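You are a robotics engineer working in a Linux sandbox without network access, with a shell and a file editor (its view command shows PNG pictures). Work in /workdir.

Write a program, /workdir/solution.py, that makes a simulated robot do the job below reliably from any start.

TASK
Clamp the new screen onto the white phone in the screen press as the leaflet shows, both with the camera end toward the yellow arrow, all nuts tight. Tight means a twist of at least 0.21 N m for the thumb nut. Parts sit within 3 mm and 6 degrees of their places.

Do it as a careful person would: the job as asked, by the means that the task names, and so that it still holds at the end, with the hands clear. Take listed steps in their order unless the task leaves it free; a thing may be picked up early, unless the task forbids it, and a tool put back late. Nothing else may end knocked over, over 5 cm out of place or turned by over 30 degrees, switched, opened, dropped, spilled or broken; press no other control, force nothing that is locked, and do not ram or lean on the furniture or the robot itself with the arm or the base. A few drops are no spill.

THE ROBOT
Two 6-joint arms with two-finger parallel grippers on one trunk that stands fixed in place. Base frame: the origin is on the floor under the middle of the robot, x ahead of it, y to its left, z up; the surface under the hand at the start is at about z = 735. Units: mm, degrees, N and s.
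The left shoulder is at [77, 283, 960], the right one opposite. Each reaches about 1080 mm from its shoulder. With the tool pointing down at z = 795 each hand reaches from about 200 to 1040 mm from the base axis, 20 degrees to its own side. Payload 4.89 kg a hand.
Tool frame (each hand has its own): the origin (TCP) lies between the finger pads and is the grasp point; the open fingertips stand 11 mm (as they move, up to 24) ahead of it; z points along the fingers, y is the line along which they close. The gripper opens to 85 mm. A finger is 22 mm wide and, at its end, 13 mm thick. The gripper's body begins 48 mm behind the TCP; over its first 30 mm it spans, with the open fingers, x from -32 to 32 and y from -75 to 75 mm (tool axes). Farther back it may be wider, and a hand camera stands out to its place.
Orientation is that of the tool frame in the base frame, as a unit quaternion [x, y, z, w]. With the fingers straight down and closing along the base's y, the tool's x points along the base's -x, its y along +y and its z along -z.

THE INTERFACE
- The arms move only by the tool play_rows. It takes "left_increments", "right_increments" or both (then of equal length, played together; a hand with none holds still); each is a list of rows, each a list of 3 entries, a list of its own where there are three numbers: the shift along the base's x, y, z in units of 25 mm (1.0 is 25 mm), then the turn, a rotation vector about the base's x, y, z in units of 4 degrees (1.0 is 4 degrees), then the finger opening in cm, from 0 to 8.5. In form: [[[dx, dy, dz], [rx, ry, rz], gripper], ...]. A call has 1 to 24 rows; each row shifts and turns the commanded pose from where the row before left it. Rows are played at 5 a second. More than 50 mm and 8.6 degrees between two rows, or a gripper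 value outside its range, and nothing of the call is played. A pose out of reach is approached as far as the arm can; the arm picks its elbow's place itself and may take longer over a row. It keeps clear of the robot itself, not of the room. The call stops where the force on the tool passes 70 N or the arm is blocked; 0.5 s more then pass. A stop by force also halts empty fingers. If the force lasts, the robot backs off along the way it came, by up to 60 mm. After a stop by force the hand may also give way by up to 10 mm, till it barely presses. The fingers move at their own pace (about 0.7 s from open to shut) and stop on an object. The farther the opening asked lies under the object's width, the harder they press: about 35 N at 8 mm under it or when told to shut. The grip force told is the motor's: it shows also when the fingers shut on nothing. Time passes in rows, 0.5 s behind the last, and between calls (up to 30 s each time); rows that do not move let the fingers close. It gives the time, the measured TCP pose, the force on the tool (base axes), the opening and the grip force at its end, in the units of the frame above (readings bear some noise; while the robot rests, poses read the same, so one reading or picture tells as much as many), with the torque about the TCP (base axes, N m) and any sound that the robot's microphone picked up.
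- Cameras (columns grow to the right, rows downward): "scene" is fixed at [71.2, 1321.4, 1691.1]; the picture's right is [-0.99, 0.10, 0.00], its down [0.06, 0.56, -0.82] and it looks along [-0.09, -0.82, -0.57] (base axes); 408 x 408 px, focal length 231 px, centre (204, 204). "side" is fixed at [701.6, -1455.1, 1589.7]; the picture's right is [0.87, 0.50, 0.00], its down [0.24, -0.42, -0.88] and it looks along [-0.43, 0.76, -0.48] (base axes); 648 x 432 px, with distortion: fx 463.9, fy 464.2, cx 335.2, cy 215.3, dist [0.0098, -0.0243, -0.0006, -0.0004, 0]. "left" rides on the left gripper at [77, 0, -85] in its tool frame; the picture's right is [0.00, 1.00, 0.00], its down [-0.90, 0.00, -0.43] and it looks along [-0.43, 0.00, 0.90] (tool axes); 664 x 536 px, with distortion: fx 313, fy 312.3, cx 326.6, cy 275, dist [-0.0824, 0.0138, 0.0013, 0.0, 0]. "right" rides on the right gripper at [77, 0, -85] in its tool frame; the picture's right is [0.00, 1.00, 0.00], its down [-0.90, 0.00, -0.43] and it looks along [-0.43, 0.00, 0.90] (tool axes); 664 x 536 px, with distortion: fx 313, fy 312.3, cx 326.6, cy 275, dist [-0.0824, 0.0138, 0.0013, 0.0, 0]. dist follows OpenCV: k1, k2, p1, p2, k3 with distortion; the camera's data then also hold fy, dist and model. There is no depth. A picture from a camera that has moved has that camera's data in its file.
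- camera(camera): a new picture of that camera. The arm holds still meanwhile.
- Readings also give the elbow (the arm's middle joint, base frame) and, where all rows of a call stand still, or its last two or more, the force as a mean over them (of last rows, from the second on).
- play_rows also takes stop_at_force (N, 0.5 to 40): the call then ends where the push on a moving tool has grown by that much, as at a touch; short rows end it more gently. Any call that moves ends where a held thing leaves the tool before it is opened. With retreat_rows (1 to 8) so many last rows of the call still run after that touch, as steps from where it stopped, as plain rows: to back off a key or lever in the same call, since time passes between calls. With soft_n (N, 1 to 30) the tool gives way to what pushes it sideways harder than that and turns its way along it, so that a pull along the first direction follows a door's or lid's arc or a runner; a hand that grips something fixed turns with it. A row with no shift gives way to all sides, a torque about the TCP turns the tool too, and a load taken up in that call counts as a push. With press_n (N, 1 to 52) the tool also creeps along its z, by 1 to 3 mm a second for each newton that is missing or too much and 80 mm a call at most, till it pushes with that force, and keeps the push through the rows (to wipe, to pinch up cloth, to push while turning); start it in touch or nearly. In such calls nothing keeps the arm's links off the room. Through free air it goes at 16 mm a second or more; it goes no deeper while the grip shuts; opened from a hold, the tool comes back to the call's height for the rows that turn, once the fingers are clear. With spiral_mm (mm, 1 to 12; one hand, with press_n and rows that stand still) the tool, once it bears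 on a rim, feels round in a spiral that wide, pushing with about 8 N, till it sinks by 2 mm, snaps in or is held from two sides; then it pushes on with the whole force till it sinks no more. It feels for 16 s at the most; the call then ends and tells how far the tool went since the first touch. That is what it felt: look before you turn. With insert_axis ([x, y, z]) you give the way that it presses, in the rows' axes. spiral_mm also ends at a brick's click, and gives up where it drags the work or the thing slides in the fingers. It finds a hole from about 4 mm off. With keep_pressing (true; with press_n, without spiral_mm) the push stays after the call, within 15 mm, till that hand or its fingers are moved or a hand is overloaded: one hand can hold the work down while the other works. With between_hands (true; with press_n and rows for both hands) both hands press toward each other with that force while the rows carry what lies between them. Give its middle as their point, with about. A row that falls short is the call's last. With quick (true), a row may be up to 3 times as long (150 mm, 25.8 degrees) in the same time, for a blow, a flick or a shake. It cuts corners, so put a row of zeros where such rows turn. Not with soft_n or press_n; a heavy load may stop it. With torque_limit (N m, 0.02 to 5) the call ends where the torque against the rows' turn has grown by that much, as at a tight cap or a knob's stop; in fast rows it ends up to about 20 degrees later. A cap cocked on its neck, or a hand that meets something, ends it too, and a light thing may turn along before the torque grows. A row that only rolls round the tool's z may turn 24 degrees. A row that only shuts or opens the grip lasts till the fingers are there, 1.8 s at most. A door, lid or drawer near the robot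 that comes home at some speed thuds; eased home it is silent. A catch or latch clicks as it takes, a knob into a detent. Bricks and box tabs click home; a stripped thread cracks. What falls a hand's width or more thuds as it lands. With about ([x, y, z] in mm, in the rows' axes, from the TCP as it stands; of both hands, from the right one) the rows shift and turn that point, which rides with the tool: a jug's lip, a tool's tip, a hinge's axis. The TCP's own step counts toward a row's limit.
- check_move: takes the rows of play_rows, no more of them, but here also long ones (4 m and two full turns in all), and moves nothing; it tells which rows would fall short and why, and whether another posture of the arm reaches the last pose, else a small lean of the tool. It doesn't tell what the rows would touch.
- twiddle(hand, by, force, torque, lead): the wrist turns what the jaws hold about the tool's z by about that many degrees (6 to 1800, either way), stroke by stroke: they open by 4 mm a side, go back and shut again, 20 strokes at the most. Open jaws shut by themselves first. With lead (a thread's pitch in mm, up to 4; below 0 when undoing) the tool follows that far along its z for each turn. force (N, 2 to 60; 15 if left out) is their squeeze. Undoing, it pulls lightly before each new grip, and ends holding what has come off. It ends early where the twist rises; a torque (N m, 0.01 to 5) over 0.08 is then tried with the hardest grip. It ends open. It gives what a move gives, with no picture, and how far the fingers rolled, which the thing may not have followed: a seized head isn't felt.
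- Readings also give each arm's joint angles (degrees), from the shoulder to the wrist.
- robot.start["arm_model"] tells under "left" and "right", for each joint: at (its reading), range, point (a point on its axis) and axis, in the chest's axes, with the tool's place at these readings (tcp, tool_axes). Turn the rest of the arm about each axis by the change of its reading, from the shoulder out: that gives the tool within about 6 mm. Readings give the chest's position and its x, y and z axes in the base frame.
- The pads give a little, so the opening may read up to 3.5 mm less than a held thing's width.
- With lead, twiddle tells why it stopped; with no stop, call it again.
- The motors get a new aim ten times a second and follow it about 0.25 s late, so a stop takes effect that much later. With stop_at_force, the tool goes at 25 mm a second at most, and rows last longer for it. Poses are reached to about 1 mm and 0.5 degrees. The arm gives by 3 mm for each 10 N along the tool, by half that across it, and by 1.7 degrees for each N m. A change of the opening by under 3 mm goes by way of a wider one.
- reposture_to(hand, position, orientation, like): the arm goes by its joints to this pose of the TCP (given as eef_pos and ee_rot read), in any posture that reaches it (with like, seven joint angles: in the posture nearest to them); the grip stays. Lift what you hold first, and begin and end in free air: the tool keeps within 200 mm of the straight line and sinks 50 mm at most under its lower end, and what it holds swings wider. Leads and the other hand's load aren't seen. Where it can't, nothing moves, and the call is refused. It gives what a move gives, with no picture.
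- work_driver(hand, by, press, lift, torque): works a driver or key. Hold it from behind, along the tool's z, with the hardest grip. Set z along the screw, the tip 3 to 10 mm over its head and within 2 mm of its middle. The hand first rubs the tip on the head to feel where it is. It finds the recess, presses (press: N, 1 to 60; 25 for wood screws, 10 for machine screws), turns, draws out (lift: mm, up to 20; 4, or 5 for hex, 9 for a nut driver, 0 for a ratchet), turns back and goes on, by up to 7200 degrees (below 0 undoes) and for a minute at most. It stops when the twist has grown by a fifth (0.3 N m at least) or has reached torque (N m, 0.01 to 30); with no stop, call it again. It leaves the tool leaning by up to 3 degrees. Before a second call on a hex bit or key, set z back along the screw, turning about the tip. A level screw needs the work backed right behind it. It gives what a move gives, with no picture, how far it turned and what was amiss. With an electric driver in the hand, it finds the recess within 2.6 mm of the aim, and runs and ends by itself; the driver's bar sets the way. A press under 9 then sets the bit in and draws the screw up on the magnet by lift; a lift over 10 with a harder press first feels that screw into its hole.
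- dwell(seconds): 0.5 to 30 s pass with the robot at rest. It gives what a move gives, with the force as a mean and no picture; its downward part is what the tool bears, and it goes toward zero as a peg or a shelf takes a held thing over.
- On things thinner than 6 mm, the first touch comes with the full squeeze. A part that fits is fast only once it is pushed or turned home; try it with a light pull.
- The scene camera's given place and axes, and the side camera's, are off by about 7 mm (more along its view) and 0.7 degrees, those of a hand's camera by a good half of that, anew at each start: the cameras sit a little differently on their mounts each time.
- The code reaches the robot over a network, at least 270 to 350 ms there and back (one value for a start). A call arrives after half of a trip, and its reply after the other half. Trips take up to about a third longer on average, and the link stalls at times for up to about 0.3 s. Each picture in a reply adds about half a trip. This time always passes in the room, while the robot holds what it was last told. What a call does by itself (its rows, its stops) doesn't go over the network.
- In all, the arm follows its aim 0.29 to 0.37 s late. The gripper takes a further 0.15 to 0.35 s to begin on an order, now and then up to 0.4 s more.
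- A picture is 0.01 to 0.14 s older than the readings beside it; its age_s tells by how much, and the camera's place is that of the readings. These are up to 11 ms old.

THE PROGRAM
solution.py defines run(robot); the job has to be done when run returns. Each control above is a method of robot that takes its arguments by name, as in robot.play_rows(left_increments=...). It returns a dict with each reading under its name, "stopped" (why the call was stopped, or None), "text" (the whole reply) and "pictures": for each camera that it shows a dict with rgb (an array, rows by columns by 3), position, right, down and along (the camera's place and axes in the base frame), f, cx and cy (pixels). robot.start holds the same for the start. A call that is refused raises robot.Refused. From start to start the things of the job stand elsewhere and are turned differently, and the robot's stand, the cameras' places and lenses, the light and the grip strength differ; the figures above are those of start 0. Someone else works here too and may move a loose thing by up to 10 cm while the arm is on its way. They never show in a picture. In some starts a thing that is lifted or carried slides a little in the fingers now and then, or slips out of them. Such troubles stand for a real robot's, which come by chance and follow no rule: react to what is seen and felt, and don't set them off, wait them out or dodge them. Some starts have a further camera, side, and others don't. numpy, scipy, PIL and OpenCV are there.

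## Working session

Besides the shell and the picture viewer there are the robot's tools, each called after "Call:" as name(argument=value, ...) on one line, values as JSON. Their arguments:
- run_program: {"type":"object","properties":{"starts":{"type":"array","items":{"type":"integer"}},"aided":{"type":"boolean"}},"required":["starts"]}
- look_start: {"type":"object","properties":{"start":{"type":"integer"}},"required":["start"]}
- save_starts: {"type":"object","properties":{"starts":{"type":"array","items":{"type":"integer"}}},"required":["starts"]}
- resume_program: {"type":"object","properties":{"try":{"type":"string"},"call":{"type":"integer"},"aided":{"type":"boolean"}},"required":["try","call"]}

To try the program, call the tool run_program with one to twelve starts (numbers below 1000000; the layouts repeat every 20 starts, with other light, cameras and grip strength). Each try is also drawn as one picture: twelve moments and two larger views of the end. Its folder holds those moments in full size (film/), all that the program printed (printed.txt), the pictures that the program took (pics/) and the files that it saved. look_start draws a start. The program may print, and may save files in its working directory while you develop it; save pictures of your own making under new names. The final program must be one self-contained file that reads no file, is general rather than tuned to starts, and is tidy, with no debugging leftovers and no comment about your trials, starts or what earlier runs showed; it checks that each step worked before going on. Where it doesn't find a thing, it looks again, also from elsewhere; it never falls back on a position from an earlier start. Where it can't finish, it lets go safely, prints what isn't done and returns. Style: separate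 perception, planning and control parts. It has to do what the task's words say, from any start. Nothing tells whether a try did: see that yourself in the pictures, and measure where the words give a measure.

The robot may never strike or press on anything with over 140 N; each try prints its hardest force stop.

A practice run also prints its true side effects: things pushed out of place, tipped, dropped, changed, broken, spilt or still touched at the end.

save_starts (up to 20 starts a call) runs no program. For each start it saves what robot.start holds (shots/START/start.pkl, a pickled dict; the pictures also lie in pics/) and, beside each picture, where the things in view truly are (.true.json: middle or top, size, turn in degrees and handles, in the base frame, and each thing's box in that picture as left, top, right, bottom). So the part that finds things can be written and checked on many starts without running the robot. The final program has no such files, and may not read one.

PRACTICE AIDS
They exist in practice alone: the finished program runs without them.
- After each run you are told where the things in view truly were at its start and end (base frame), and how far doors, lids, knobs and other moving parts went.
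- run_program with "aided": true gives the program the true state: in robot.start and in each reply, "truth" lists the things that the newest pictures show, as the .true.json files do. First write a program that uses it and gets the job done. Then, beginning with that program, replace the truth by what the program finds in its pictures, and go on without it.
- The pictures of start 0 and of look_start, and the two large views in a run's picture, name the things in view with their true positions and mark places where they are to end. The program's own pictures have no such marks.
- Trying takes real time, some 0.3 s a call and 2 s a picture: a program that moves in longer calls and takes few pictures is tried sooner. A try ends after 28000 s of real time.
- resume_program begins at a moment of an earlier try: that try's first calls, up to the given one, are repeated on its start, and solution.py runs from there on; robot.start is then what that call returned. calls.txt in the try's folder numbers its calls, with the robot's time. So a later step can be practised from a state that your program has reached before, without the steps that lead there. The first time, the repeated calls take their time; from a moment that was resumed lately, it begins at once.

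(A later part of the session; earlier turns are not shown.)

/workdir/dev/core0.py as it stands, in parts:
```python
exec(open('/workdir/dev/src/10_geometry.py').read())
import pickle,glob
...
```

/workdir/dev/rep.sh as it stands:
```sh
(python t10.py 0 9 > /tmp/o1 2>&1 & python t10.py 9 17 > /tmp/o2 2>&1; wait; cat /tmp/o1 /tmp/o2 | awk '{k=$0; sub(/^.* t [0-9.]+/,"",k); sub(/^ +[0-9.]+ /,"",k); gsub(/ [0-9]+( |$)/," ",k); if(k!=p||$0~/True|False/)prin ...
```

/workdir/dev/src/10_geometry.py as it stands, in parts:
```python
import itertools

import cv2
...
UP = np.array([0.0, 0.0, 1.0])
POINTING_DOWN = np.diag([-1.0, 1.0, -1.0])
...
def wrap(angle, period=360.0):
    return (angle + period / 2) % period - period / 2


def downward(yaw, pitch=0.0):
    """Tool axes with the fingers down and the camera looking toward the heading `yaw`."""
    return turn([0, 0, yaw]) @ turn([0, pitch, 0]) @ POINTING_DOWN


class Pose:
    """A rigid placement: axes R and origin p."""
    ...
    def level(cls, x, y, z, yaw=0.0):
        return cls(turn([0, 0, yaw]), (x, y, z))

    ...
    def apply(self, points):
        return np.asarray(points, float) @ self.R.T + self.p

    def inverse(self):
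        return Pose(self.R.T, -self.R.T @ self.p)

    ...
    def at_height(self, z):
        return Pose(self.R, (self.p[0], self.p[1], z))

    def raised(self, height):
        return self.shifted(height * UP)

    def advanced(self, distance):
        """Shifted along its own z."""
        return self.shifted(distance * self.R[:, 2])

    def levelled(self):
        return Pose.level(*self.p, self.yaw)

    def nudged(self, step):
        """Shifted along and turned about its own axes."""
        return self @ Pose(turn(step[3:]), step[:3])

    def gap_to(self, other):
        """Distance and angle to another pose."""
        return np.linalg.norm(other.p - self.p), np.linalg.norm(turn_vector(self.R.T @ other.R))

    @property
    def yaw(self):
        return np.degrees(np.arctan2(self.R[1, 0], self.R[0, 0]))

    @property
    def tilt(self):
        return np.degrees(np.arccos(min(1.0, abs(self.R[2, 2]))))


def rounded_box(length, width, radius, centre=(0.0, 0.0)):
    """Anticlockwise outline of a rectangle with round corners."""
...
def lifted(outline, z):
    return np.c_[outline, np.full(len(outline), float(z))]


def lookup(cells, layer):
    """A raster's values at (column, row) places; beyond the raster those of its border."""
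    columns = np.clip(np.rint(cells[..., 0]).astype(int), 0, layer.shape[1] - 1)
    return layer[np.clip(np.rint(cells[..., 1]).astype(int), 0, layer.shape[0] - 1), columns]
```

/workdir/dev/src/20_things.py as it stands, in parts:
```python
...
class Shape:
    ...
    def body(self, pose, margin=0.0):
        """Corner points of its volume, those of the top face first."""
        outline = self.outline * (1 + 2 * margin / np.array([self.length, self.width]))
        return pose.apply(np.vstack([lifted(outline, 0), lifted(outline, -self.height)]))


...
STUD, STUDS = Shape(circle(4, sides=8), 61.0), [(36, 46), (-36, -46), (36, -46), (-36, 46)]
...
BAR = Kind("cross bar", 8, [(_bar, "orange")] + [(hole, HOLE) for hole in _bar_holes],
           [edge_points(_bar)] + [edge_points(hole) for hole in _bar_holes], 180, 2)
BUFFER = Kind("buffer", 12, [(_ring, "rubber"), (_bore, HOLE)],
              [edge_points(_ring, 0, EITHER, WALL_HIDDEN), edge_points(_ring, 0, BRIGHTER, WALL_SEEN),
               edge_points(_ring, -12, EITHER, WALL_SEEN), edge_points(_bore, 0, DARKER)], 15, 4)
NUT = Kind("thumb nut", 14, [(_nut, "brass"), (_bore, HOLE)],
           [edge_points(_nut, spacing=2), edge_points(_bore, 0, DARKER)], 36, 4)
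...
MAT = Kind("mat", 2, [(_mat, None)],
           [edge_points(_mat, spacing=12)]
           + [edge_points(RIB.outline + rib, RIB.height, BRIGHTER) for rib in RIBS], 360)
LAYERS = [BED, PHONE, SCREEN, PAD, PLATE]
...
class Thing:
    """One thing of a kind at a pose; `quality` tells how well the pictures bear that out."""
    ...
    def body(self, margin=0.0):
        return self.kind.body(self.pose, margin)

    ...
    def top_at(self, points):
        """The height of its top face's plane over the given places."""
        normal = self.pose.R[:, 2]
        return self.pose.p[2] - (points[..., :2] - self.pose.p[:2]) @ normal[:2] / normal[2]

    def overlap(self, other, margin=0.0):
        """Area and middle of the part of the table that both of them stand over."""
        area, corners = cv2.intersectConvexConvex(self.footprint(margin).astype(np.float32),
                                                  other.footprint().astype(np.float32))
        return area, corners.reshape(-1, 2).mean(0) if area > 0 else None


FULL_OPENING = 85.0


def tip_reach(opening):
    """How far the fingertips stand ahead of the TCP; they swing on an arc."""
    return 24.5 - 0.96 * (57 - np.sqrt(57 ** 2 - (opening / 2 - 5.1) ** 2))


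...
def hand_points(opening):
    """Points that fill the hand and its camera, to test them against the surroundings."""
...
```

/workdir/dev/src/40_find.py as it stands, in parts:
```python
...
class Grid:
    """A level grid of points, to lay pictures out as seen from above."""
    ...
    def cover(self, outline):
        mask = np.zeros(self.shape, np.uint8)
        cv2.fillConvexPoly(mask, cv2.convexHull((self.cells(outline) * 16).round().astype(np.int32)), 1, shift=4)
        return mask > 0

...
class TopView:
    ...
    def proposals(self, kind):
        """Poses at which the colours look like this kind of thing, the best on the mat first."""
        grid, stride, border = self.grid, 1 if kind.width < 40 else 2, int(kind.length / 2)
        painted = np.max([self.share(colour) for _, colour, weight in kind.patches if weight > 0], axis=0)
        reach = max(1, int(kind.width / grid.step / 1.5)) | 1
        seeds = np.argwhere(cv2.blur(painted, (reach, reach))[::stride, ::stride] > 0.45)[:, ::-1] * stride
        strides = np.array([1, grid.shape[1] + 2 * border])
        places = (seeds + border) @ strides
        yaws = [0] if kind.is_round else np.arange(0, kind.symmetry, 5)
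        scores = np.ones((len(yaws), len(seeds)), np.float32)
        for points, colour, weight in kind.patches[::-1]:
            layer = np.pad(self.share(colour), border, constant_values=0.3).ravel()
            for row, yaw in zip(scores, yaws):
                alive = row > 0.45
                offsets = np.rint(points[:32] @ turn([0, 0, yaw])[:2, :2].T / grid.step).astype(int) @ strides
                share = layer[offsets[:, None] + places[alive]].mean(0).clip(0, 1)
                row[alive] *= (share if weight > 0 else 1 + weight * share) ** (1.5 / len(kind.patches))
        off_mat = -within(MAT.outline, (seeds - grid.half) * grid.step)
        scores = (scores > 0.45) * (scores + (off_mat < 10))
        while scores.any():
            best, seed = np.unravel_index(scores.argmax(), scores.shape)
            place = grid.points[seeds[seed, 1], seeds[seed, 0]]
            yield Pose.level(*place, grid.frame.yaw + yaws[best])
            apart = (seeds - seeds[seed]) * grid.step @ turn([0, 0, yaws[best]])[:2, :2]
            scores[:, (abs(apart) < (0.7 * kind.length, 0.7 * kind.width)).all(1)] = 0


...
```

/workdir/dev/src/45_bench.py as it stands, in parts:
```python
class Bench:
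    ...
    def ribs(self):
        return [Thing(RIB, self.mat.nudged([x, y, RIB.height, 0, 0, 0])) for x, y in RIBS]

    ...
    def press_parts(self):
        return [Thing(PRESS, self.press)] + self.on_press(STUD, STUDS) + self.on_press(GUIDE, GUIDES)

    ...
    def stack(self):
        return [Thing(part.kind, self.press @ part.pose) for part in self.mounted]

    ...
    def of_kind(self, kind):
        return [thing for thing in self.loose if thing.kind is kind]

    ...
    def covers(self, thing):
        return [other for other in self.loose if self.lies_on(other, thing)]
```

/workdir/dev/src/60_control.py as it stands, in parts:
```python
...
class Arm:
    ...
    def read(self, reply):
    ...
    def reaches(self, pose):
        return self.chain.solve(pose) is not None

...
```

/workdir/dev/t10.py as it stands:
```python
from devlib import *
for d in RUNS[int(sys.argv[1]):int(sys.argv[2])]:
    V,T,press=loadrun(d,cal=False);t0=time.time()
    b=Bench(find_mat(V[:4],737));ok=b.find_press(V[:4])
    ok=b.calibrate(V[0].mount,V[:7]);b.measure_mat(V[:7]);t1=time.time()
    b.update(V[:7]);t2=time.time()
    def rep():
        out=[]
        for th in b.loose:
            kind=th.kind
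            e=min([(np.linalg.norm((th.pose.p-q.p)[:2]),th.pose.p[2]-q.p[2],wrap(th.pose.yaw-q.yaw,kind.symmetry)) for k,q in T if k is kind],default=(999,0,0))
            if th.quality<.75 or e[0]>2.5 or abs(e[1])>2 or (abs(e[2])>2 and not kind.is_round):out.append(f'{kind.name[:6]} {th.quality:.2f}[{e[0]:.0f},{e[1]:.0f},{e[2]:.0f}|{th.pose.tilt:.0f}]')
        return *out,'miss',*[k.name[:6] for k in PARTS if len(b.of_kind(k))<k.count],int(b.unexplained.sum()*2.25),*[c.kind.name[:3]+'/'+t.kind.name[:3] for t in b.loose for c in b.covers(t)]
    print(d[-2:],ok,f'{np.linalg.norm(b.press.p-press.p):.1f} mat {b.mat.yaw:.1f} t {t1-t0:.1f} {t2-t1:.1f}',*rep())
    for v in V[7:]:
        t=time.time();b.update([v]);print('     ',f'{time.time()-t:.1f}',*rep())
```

View /tmp/a.png

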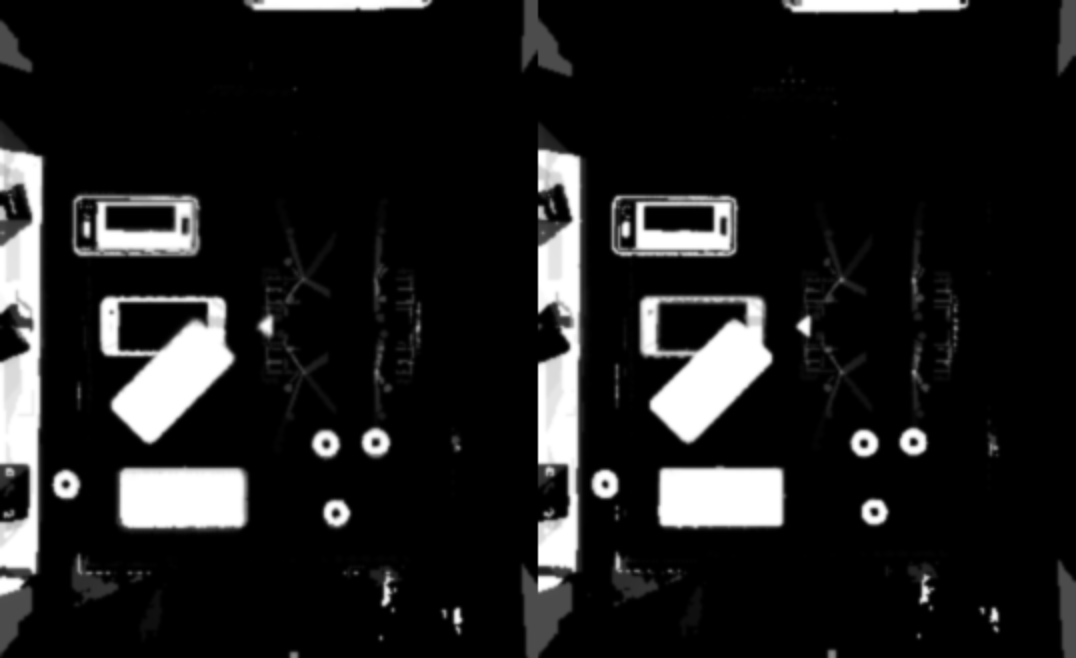

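```bash
cd /workdir/dev && sed -i 's/(scores + (off_mat < 10))/(scores + 0.1 * (off_mat < 25))/; s/, the best on the mat first\."""/, best first."""/' src/40_find.py && bash rep.sh | cut -c1-100 | grep True
cat > src/50_plan.py <<'E'


# =============================================================================
# Planning: seats, viewpoints, grasps, free spots and paths
# =============================================================================

HOVER_HEIGHT = 122.0        # of the TCP over the mat; the empty hand clears the press there


def seats():
    """The places of all parts in the press's frame, in the leaflet's order."""
    places = {BAR: [(36, 0, 90), (-36, 0, 90)], BUFFER: [(*stud, 0) for stud in STUDS]}
    places[NUT] = places[BUFFER]
    heights = np.cumsum([kind.height for kind in PARTS])
    return [Thing(kind, Pose.level(x, y, height, yaw))
            for kind, height in zip(PARTS, heights) for x, y, yaw in places.get(kind, [(0, 0, 0)])]


def alike_poses(thing):
    """All poses in which the thing would look and fit the same."""
    return [thing.pose.nudged([0, 0, 0, 0, 0, angle]) for angle in range(0, 360, thing.kind.symmetry)]


def misfit(thing, seat):
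    """How far a thing is from its seat: sideways, in height, and the largest angle."""
    offset = seat.pose.inverse() @ thing.pose
    twist = 0 if thing.kind.is_round else abs(wrap(offset.yaw, thing.kind.symmetry))
    return np.linalg.norm(offset.p[:2]), offset.p[2], max(twist, offset.tilt)


def viewpoint(target, heading, pitch, distance):
    """The tool pose at which the clear part of the hand camera's picture is centred on a target."""
    axes = downward(heading, pitch)
    return Pose(axes, target - axes @ (distance * CLEAR_SIGHT + CAMERA_PLACE))


def survey_viewpoints(mat, round_number):
    """For each quarter of the mat a list of tool poses, the best first; later rounds look from elsewhere."""
    frame = Pose.level(*mat.p, wrap(mat.yaw, 180))
    shift = 25 * ((round_number + 1) % 3 - 1)
    return [[viewpoint(frame.apply([x + shift, y, 0]), heading + shift, pitch, 310)
             for pitch in (10, 0, -12, -24, 22) for heading in (0, 40, -40)]
            for x, y in [(-75, -125), (-75, 125), (110, 125), (110, -125)]]


def press_viewpoints(press):
    """Three lists of tool poses that look at the press from different sides."""
    return [[viewpoint(press.p + 10 * UP, heading + swing, pitch + lean, distance)
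             for lean in (0, -12, 12) for swing in (0, 30, -30)]
            for heading, pitch, distance in [(-80, -20, 240), (0, 12, 220), (80, -20, 240)]]


class Terrain:
    """How high everything on the bench stands, less the thing that is to be lifted."""

    def __init__(self, bench, without=None):
        self.bench, self.grid = bench, bench.grid
        self.on_mat = self.grid.cover(MAT.body(bench.mat))
        self.heights = bench.level - MAT.height * ~self.on_mat
        for thing in bench.ribs() + bench.press_parts() + bench.stack() + bench.loose:
            if thing is not without:
                cells = self.grid.cover(thing.body(0.8))
                tops = np.minimum(thing.top_at(self.grid.points[cells]), thing.body()[:, 2].max())
                self.heights[cells] = np.maximum(self.heights[cells], tops)

    def room_under(self, points):
        return (points[:, 2] - lookup(self.grid.cells(points), self.heights)).min()

    def beyond_mat(self, points):
        """How far points lie beyond the mat's sides or its far edge."""
        mat = self.bench.mat
        local = Pose.level(*mat.p, wrap(mat.yaw, 180)).inverse().apply(points)
        return np.maximum(local[..., 0] - MAT.length / 2, abs(local[..., 1]) - MAT.width / 2)

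    def risk(self, points):
        """How far points reach into space where unknown things may stand: around the mat or on it."""
        beyond, height = self.beyond_mat(points), points[:, 2] - self.bench.level
        bowl = np.maximum(1.4 * (beyond - 15), 80.0 * (beyond > 40))
        strange = lookup(self.grid.cells(points[height < 15]), self.bench.unexplained)
        return np.max((bowl - height) * (beyond > 15), initial=0) + 60 * strange.sum() / max(len(strange), 1)

    def highest_near(self, point, radius):
        near = np.linalg.norm(self.grid.points[..., :2] - point[:2], axis=-1) < radius
        neighbours = 80.0 * (self.beyond_mat(point) + radius > 45)
        return self.heights[near].max(initial=self.bench.level + neighbours)


class Grasp:
    """One way to take a thing from above; `pose` is the tool's once the fingers have closed."""

    GAP_COSTS = {6.0: 0.0, 4.0: 1.5, 2.5: 4.0}

    def __init__(self, thing, angle, offset, gap, terrain):
        kind = thing.kind
        self.thing, self.offset, self.opening = thing, offset, kind.width + 2 * gap
        self.swing = tip_reach(kind.width) - tip_reach(self.opening)
        self.face = thing.pose if thing.pose.tilt > 2.5 else thing.pose.levelled()
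        self.level_with_top = self.face.nudged([offset, 0, 0, 0, 0, angle]) @ Pose(POINTING_DOWN)
        wanted = max(kind.height - 0.5, 3.5)
        hand = self.level_with_top.advanced(wanted).apply(swept_by_hand(kind.width, self.opening))
        self.depth = wanted + min(0.0, terrain.room_under(hand) - 0.3)
        self.holds = self.depth > min(0.55 * kind.height, 4.5)
        self.pose = self.level_with_top.advanced(self.depth - tip_reach(kind.width))
        self.cost = (10 * (1 - self.depth / wanted) + self.GAP_COSTS[gap] + 0.1 * abs(offset)
                     + 0.2 * terrain.risk(hand) + 15 * max(0.0, 0.85 - thing.quality))

    def held(self):
        """The thing as it will sit in the tool's frame."""
        return Thing(self.thing.kind, self.pose.inverse() @ self.face)

    def hover(self, level):
        height = max(level + HOVER_HEIGHT, self.thing.pose.p[2] + 70)
        return self.pose.levelled_tool().at_height(height)


def grasps_of(thing, bench, widest_offset):
    """All grasps of a thing that leave its neighbours alone."""
    terrain, kind = Terrain(bench, thing), thing.kind
    angles = range(0, 360, min(kind.symmetry, 180))
    offsets = [0] if kind.is_round else [x for x in range(-35, 36, 7) if abs(x) <= widest_offset]
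    grasps = []
    for angle, offset in itertools.product(angles, offsets):
        options = [Grasp(thing, angle, offset, gap, terrain) for gap in Grasp.GAP_COSTS]
        grasps += sorted((grasp for grasp in options if grasp.holds), key=lambda grasp: grasp.cost)[:1]
    return grasps


def tool_poses_for(held, place):
    """The tool poses that put a held thing in a place."""
    return [pose @ held.pose.inverse() for pose in alike_poses(place)]


def best_grasp(arm, things, bench, seat=None):
    """The best grasp that the arm can make of any of the things; with a seat, one that gets it there."""
    between_studs = seat is not None and seat.kind in LAYERS
    grasps = [grasp for thing in things for grasp in grasps_of(thing, bench, 14 if between_studs else 35)]
    for grasp in sorted(grasps, key=lambda grasp: grasp.cost + arm.effort(grasp.pose)):
        goals = tool_poses_for(grasp.held(), seat) if seat else []
        if arm.reaches(grasp.pose) and (not seat or any(arm.reaches(goal) and arm.reaches(goal.raised(70))
                                                        for goal in goals)):
            if arm.can_follow(grasp.hover(bench.level), grasp.pose):
                return grasp
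    return None


def uppermost(things, bench):
    """The things themselves, or what lies on top of them."""
    for _ in range(3):
        things = [upper for thing in things for upper in bench.covers(thing) or [thing]]
    return things


def obstacles_to(kind, bench):
    """What to move so that a part of the kind can be taken, in order of promise."""
    def strange_area_around(thing):
        return bench.unexplained[bench.grid.cover(thing.body(20))].sum()

    parts = bench.of_kind(kind)
    if not parts:
        return uppermost(sorted((thing for thing in bench.loose if thing.kind in LAYERS),
                                key=strange_area_around, reverse=True), bench)
    crowding = [(max(part.overlap(other, 25)[0] for part in parts), other) for other in bench.loose]
    neighbours = [other for area, other in sorted(crowding, key=lambda pair: -pair[0]) if area > 0]
    return uppermost(parts + neighbours, bench)


def free_spots(kind, origin, bench):
    """Places on the mat with room for a thing and the fingers, away from where it lay; best first."""
    terrain, grid = Terrain(bench), bench.grid
    crowded = (terrain.heights > bench.level + 1) | bench.unexplained | ~terrain.on_mat
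    crowded = (crowded | grid.cover(kind.body(origin, 5))).astype(np.float32)
    for rib in bench.ribs():
        crowded[grid.cover(rib.body(1))] *= 0.5
    way = np.linalg.norm(grid.points[..., :2] - (origin.p[:2] + bench.mat.p[:2]) / 2, axis=-1)
    spots = []
    for yaw in [0] if kind.is_round else range(0, 180, 15):
        window = Grid(grid.frame, (180, 180), grid.step)
        frame = grid.frame.nudged([0, 0, 0, 0, 0, yaw])
        kernel = window.cover(kind.body(frame, 6)) + 0.3 * window.cover(
            frame.apply(lifted(rounded_box(40, kind.width + 50, 0), 0)))
        cost = cv2.filter2D(crowded, -1, kernel.astype(np.float32)) + 0.1 * way
        best = np.unravel_index(cost.argmin(), cost.shape)
        spots.append((cost[best], Pose(frame.R, (*grid.points[best][:2], bench.level + kind.height))))
    return [pose for _, pose in sorted(spots, key=lambda pair: pair[0])]


def carrying_path(straight, hang, terrain):
    """A straight path raised in one arch over all that stands near it; `hang` is the load's reach below the TCP."""
    heights = np.array([terrain.highest_near(pose.p, 95) + hang + 10 for pose in straight])
    heights[[0, -1]] = np.maximum(heights[[0, -1]], [straight[0].p[2], straight[-1].p[2]])
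    heights = np.minimum(np.maximum.accumulate(heights), np.maximum.accumulate(heights[::-1])[::-1])
    for k in range(len(heights) - 2, 0, -1):
        heights[k] = max(heights[k], heights[k + 1] - 15)
    return [pose.at_height(height) for pose, height in zip(straight, heights)] + straight[-1:]
E
python - <<'E'
s=open('/workdir/dev/src/50_plan.py').read()
s=s.replace("self.pose.levelled_tool().at_height(height)","Pose(downward(self.pose.heading), (*self.pose.p[:2], height))")
open('/workdir/dev/src/50_plan.py','w').write(s)
s=open('/workdir/dev/src/10_geometry.py').read()
s=s.replace('''    @property
    def tilt''','''    @property
    def heading(self):
        """Of a tool that points down: where its camera looks."""
        return wrap(self.yaw + 180)

    @property
    def tilt''')
s=s.replace("import itertools\n","import functools\nimport itertools\n")
open('/workdir/dev/src/10_geometry.py','w').write(s)
s=open('/workdir/dev/src/20_things.py').read()
s=s.replace("FULL_OPENING = 85.0\n","""FULL_OPENING = 85.0
CAMERA_PLACE = np.array([77.0, 0.0, -85.0])     # in the tool frame
CLEAR_SIGHT = np.array([-0.25, 0.0, 0.968])     # toward the middle of what the fingers leave of the picture
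""")
s+='''

@functools.lru_cache(maxsize=None)
def swept_by_hand(width, opening):
    """The points of the hand both open and closed on a width, with the fingertips at z = 0."""
    return np.vstack([hand_points(w) - tip_reach(w) * UP for w in (opening, width + 2)])
'''
open('/workdir/dev/src/20_things.py','w').write(s)
E
```

```text
40 True 0.6 mat -180.0 t 2.0 4.5 miss 0 pho/scr yel/scr
41 True 0.6 mat 0.0 t 1.8 4.6 miss screen 4475
42 True 0.4 mat 0.0 t 2.3 3.1 miss cross  468 yel/scr
43 True 0.7 mat -0.0 t 1.8 2.8 miss 0 red/cro
44 True 0.1 mat -0.1 t 1.7 2.7 miss cross  378 scr/cro
45 True 0.9 mat 0.6 t 1.8 3.8 miss screen 4083
46 True 1.3 mat -0.1 t 1.8 3.1 miss cross  2187
47 True 0.6 mat -180.0 t 1.7 4.0 miss screen 4682
48 True 0.0 mat 180.0 t 1.7 4.0 miss screen 3978
49 True 0.6 mat -179.9 t 1.9 4.7 miss 0 yel/scr
50 True 0.1 mat 0.0 t 1.7 4.5 miss screen cross  2839
52 True 0.6 mat 0.0 t 1.7 3.9 miss cross  1030 red/cro yel/scr
54 True 0.6 mat -0.0 t 1.7 4.5 screen 0.74[0,-0,-0|1] miss cross  4041 pho/scr
56 True 0.5 mat 180.0 t 1.8 4.6 screen 0.65[1,-0,-0|0] miss cross  1035 pho/scr
57 True 0.3 mat -179.9 t 1.7 3.6 miss 0 yel/scr
58 True 0.6 mat -0.0 t 1.8 3.9 cross  0.65[1,-1,-0|2] miss 0 pho/scr red/cro
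59 True 0.5 mat 0.0 t 1.8 4.3 miss screen 2988
```

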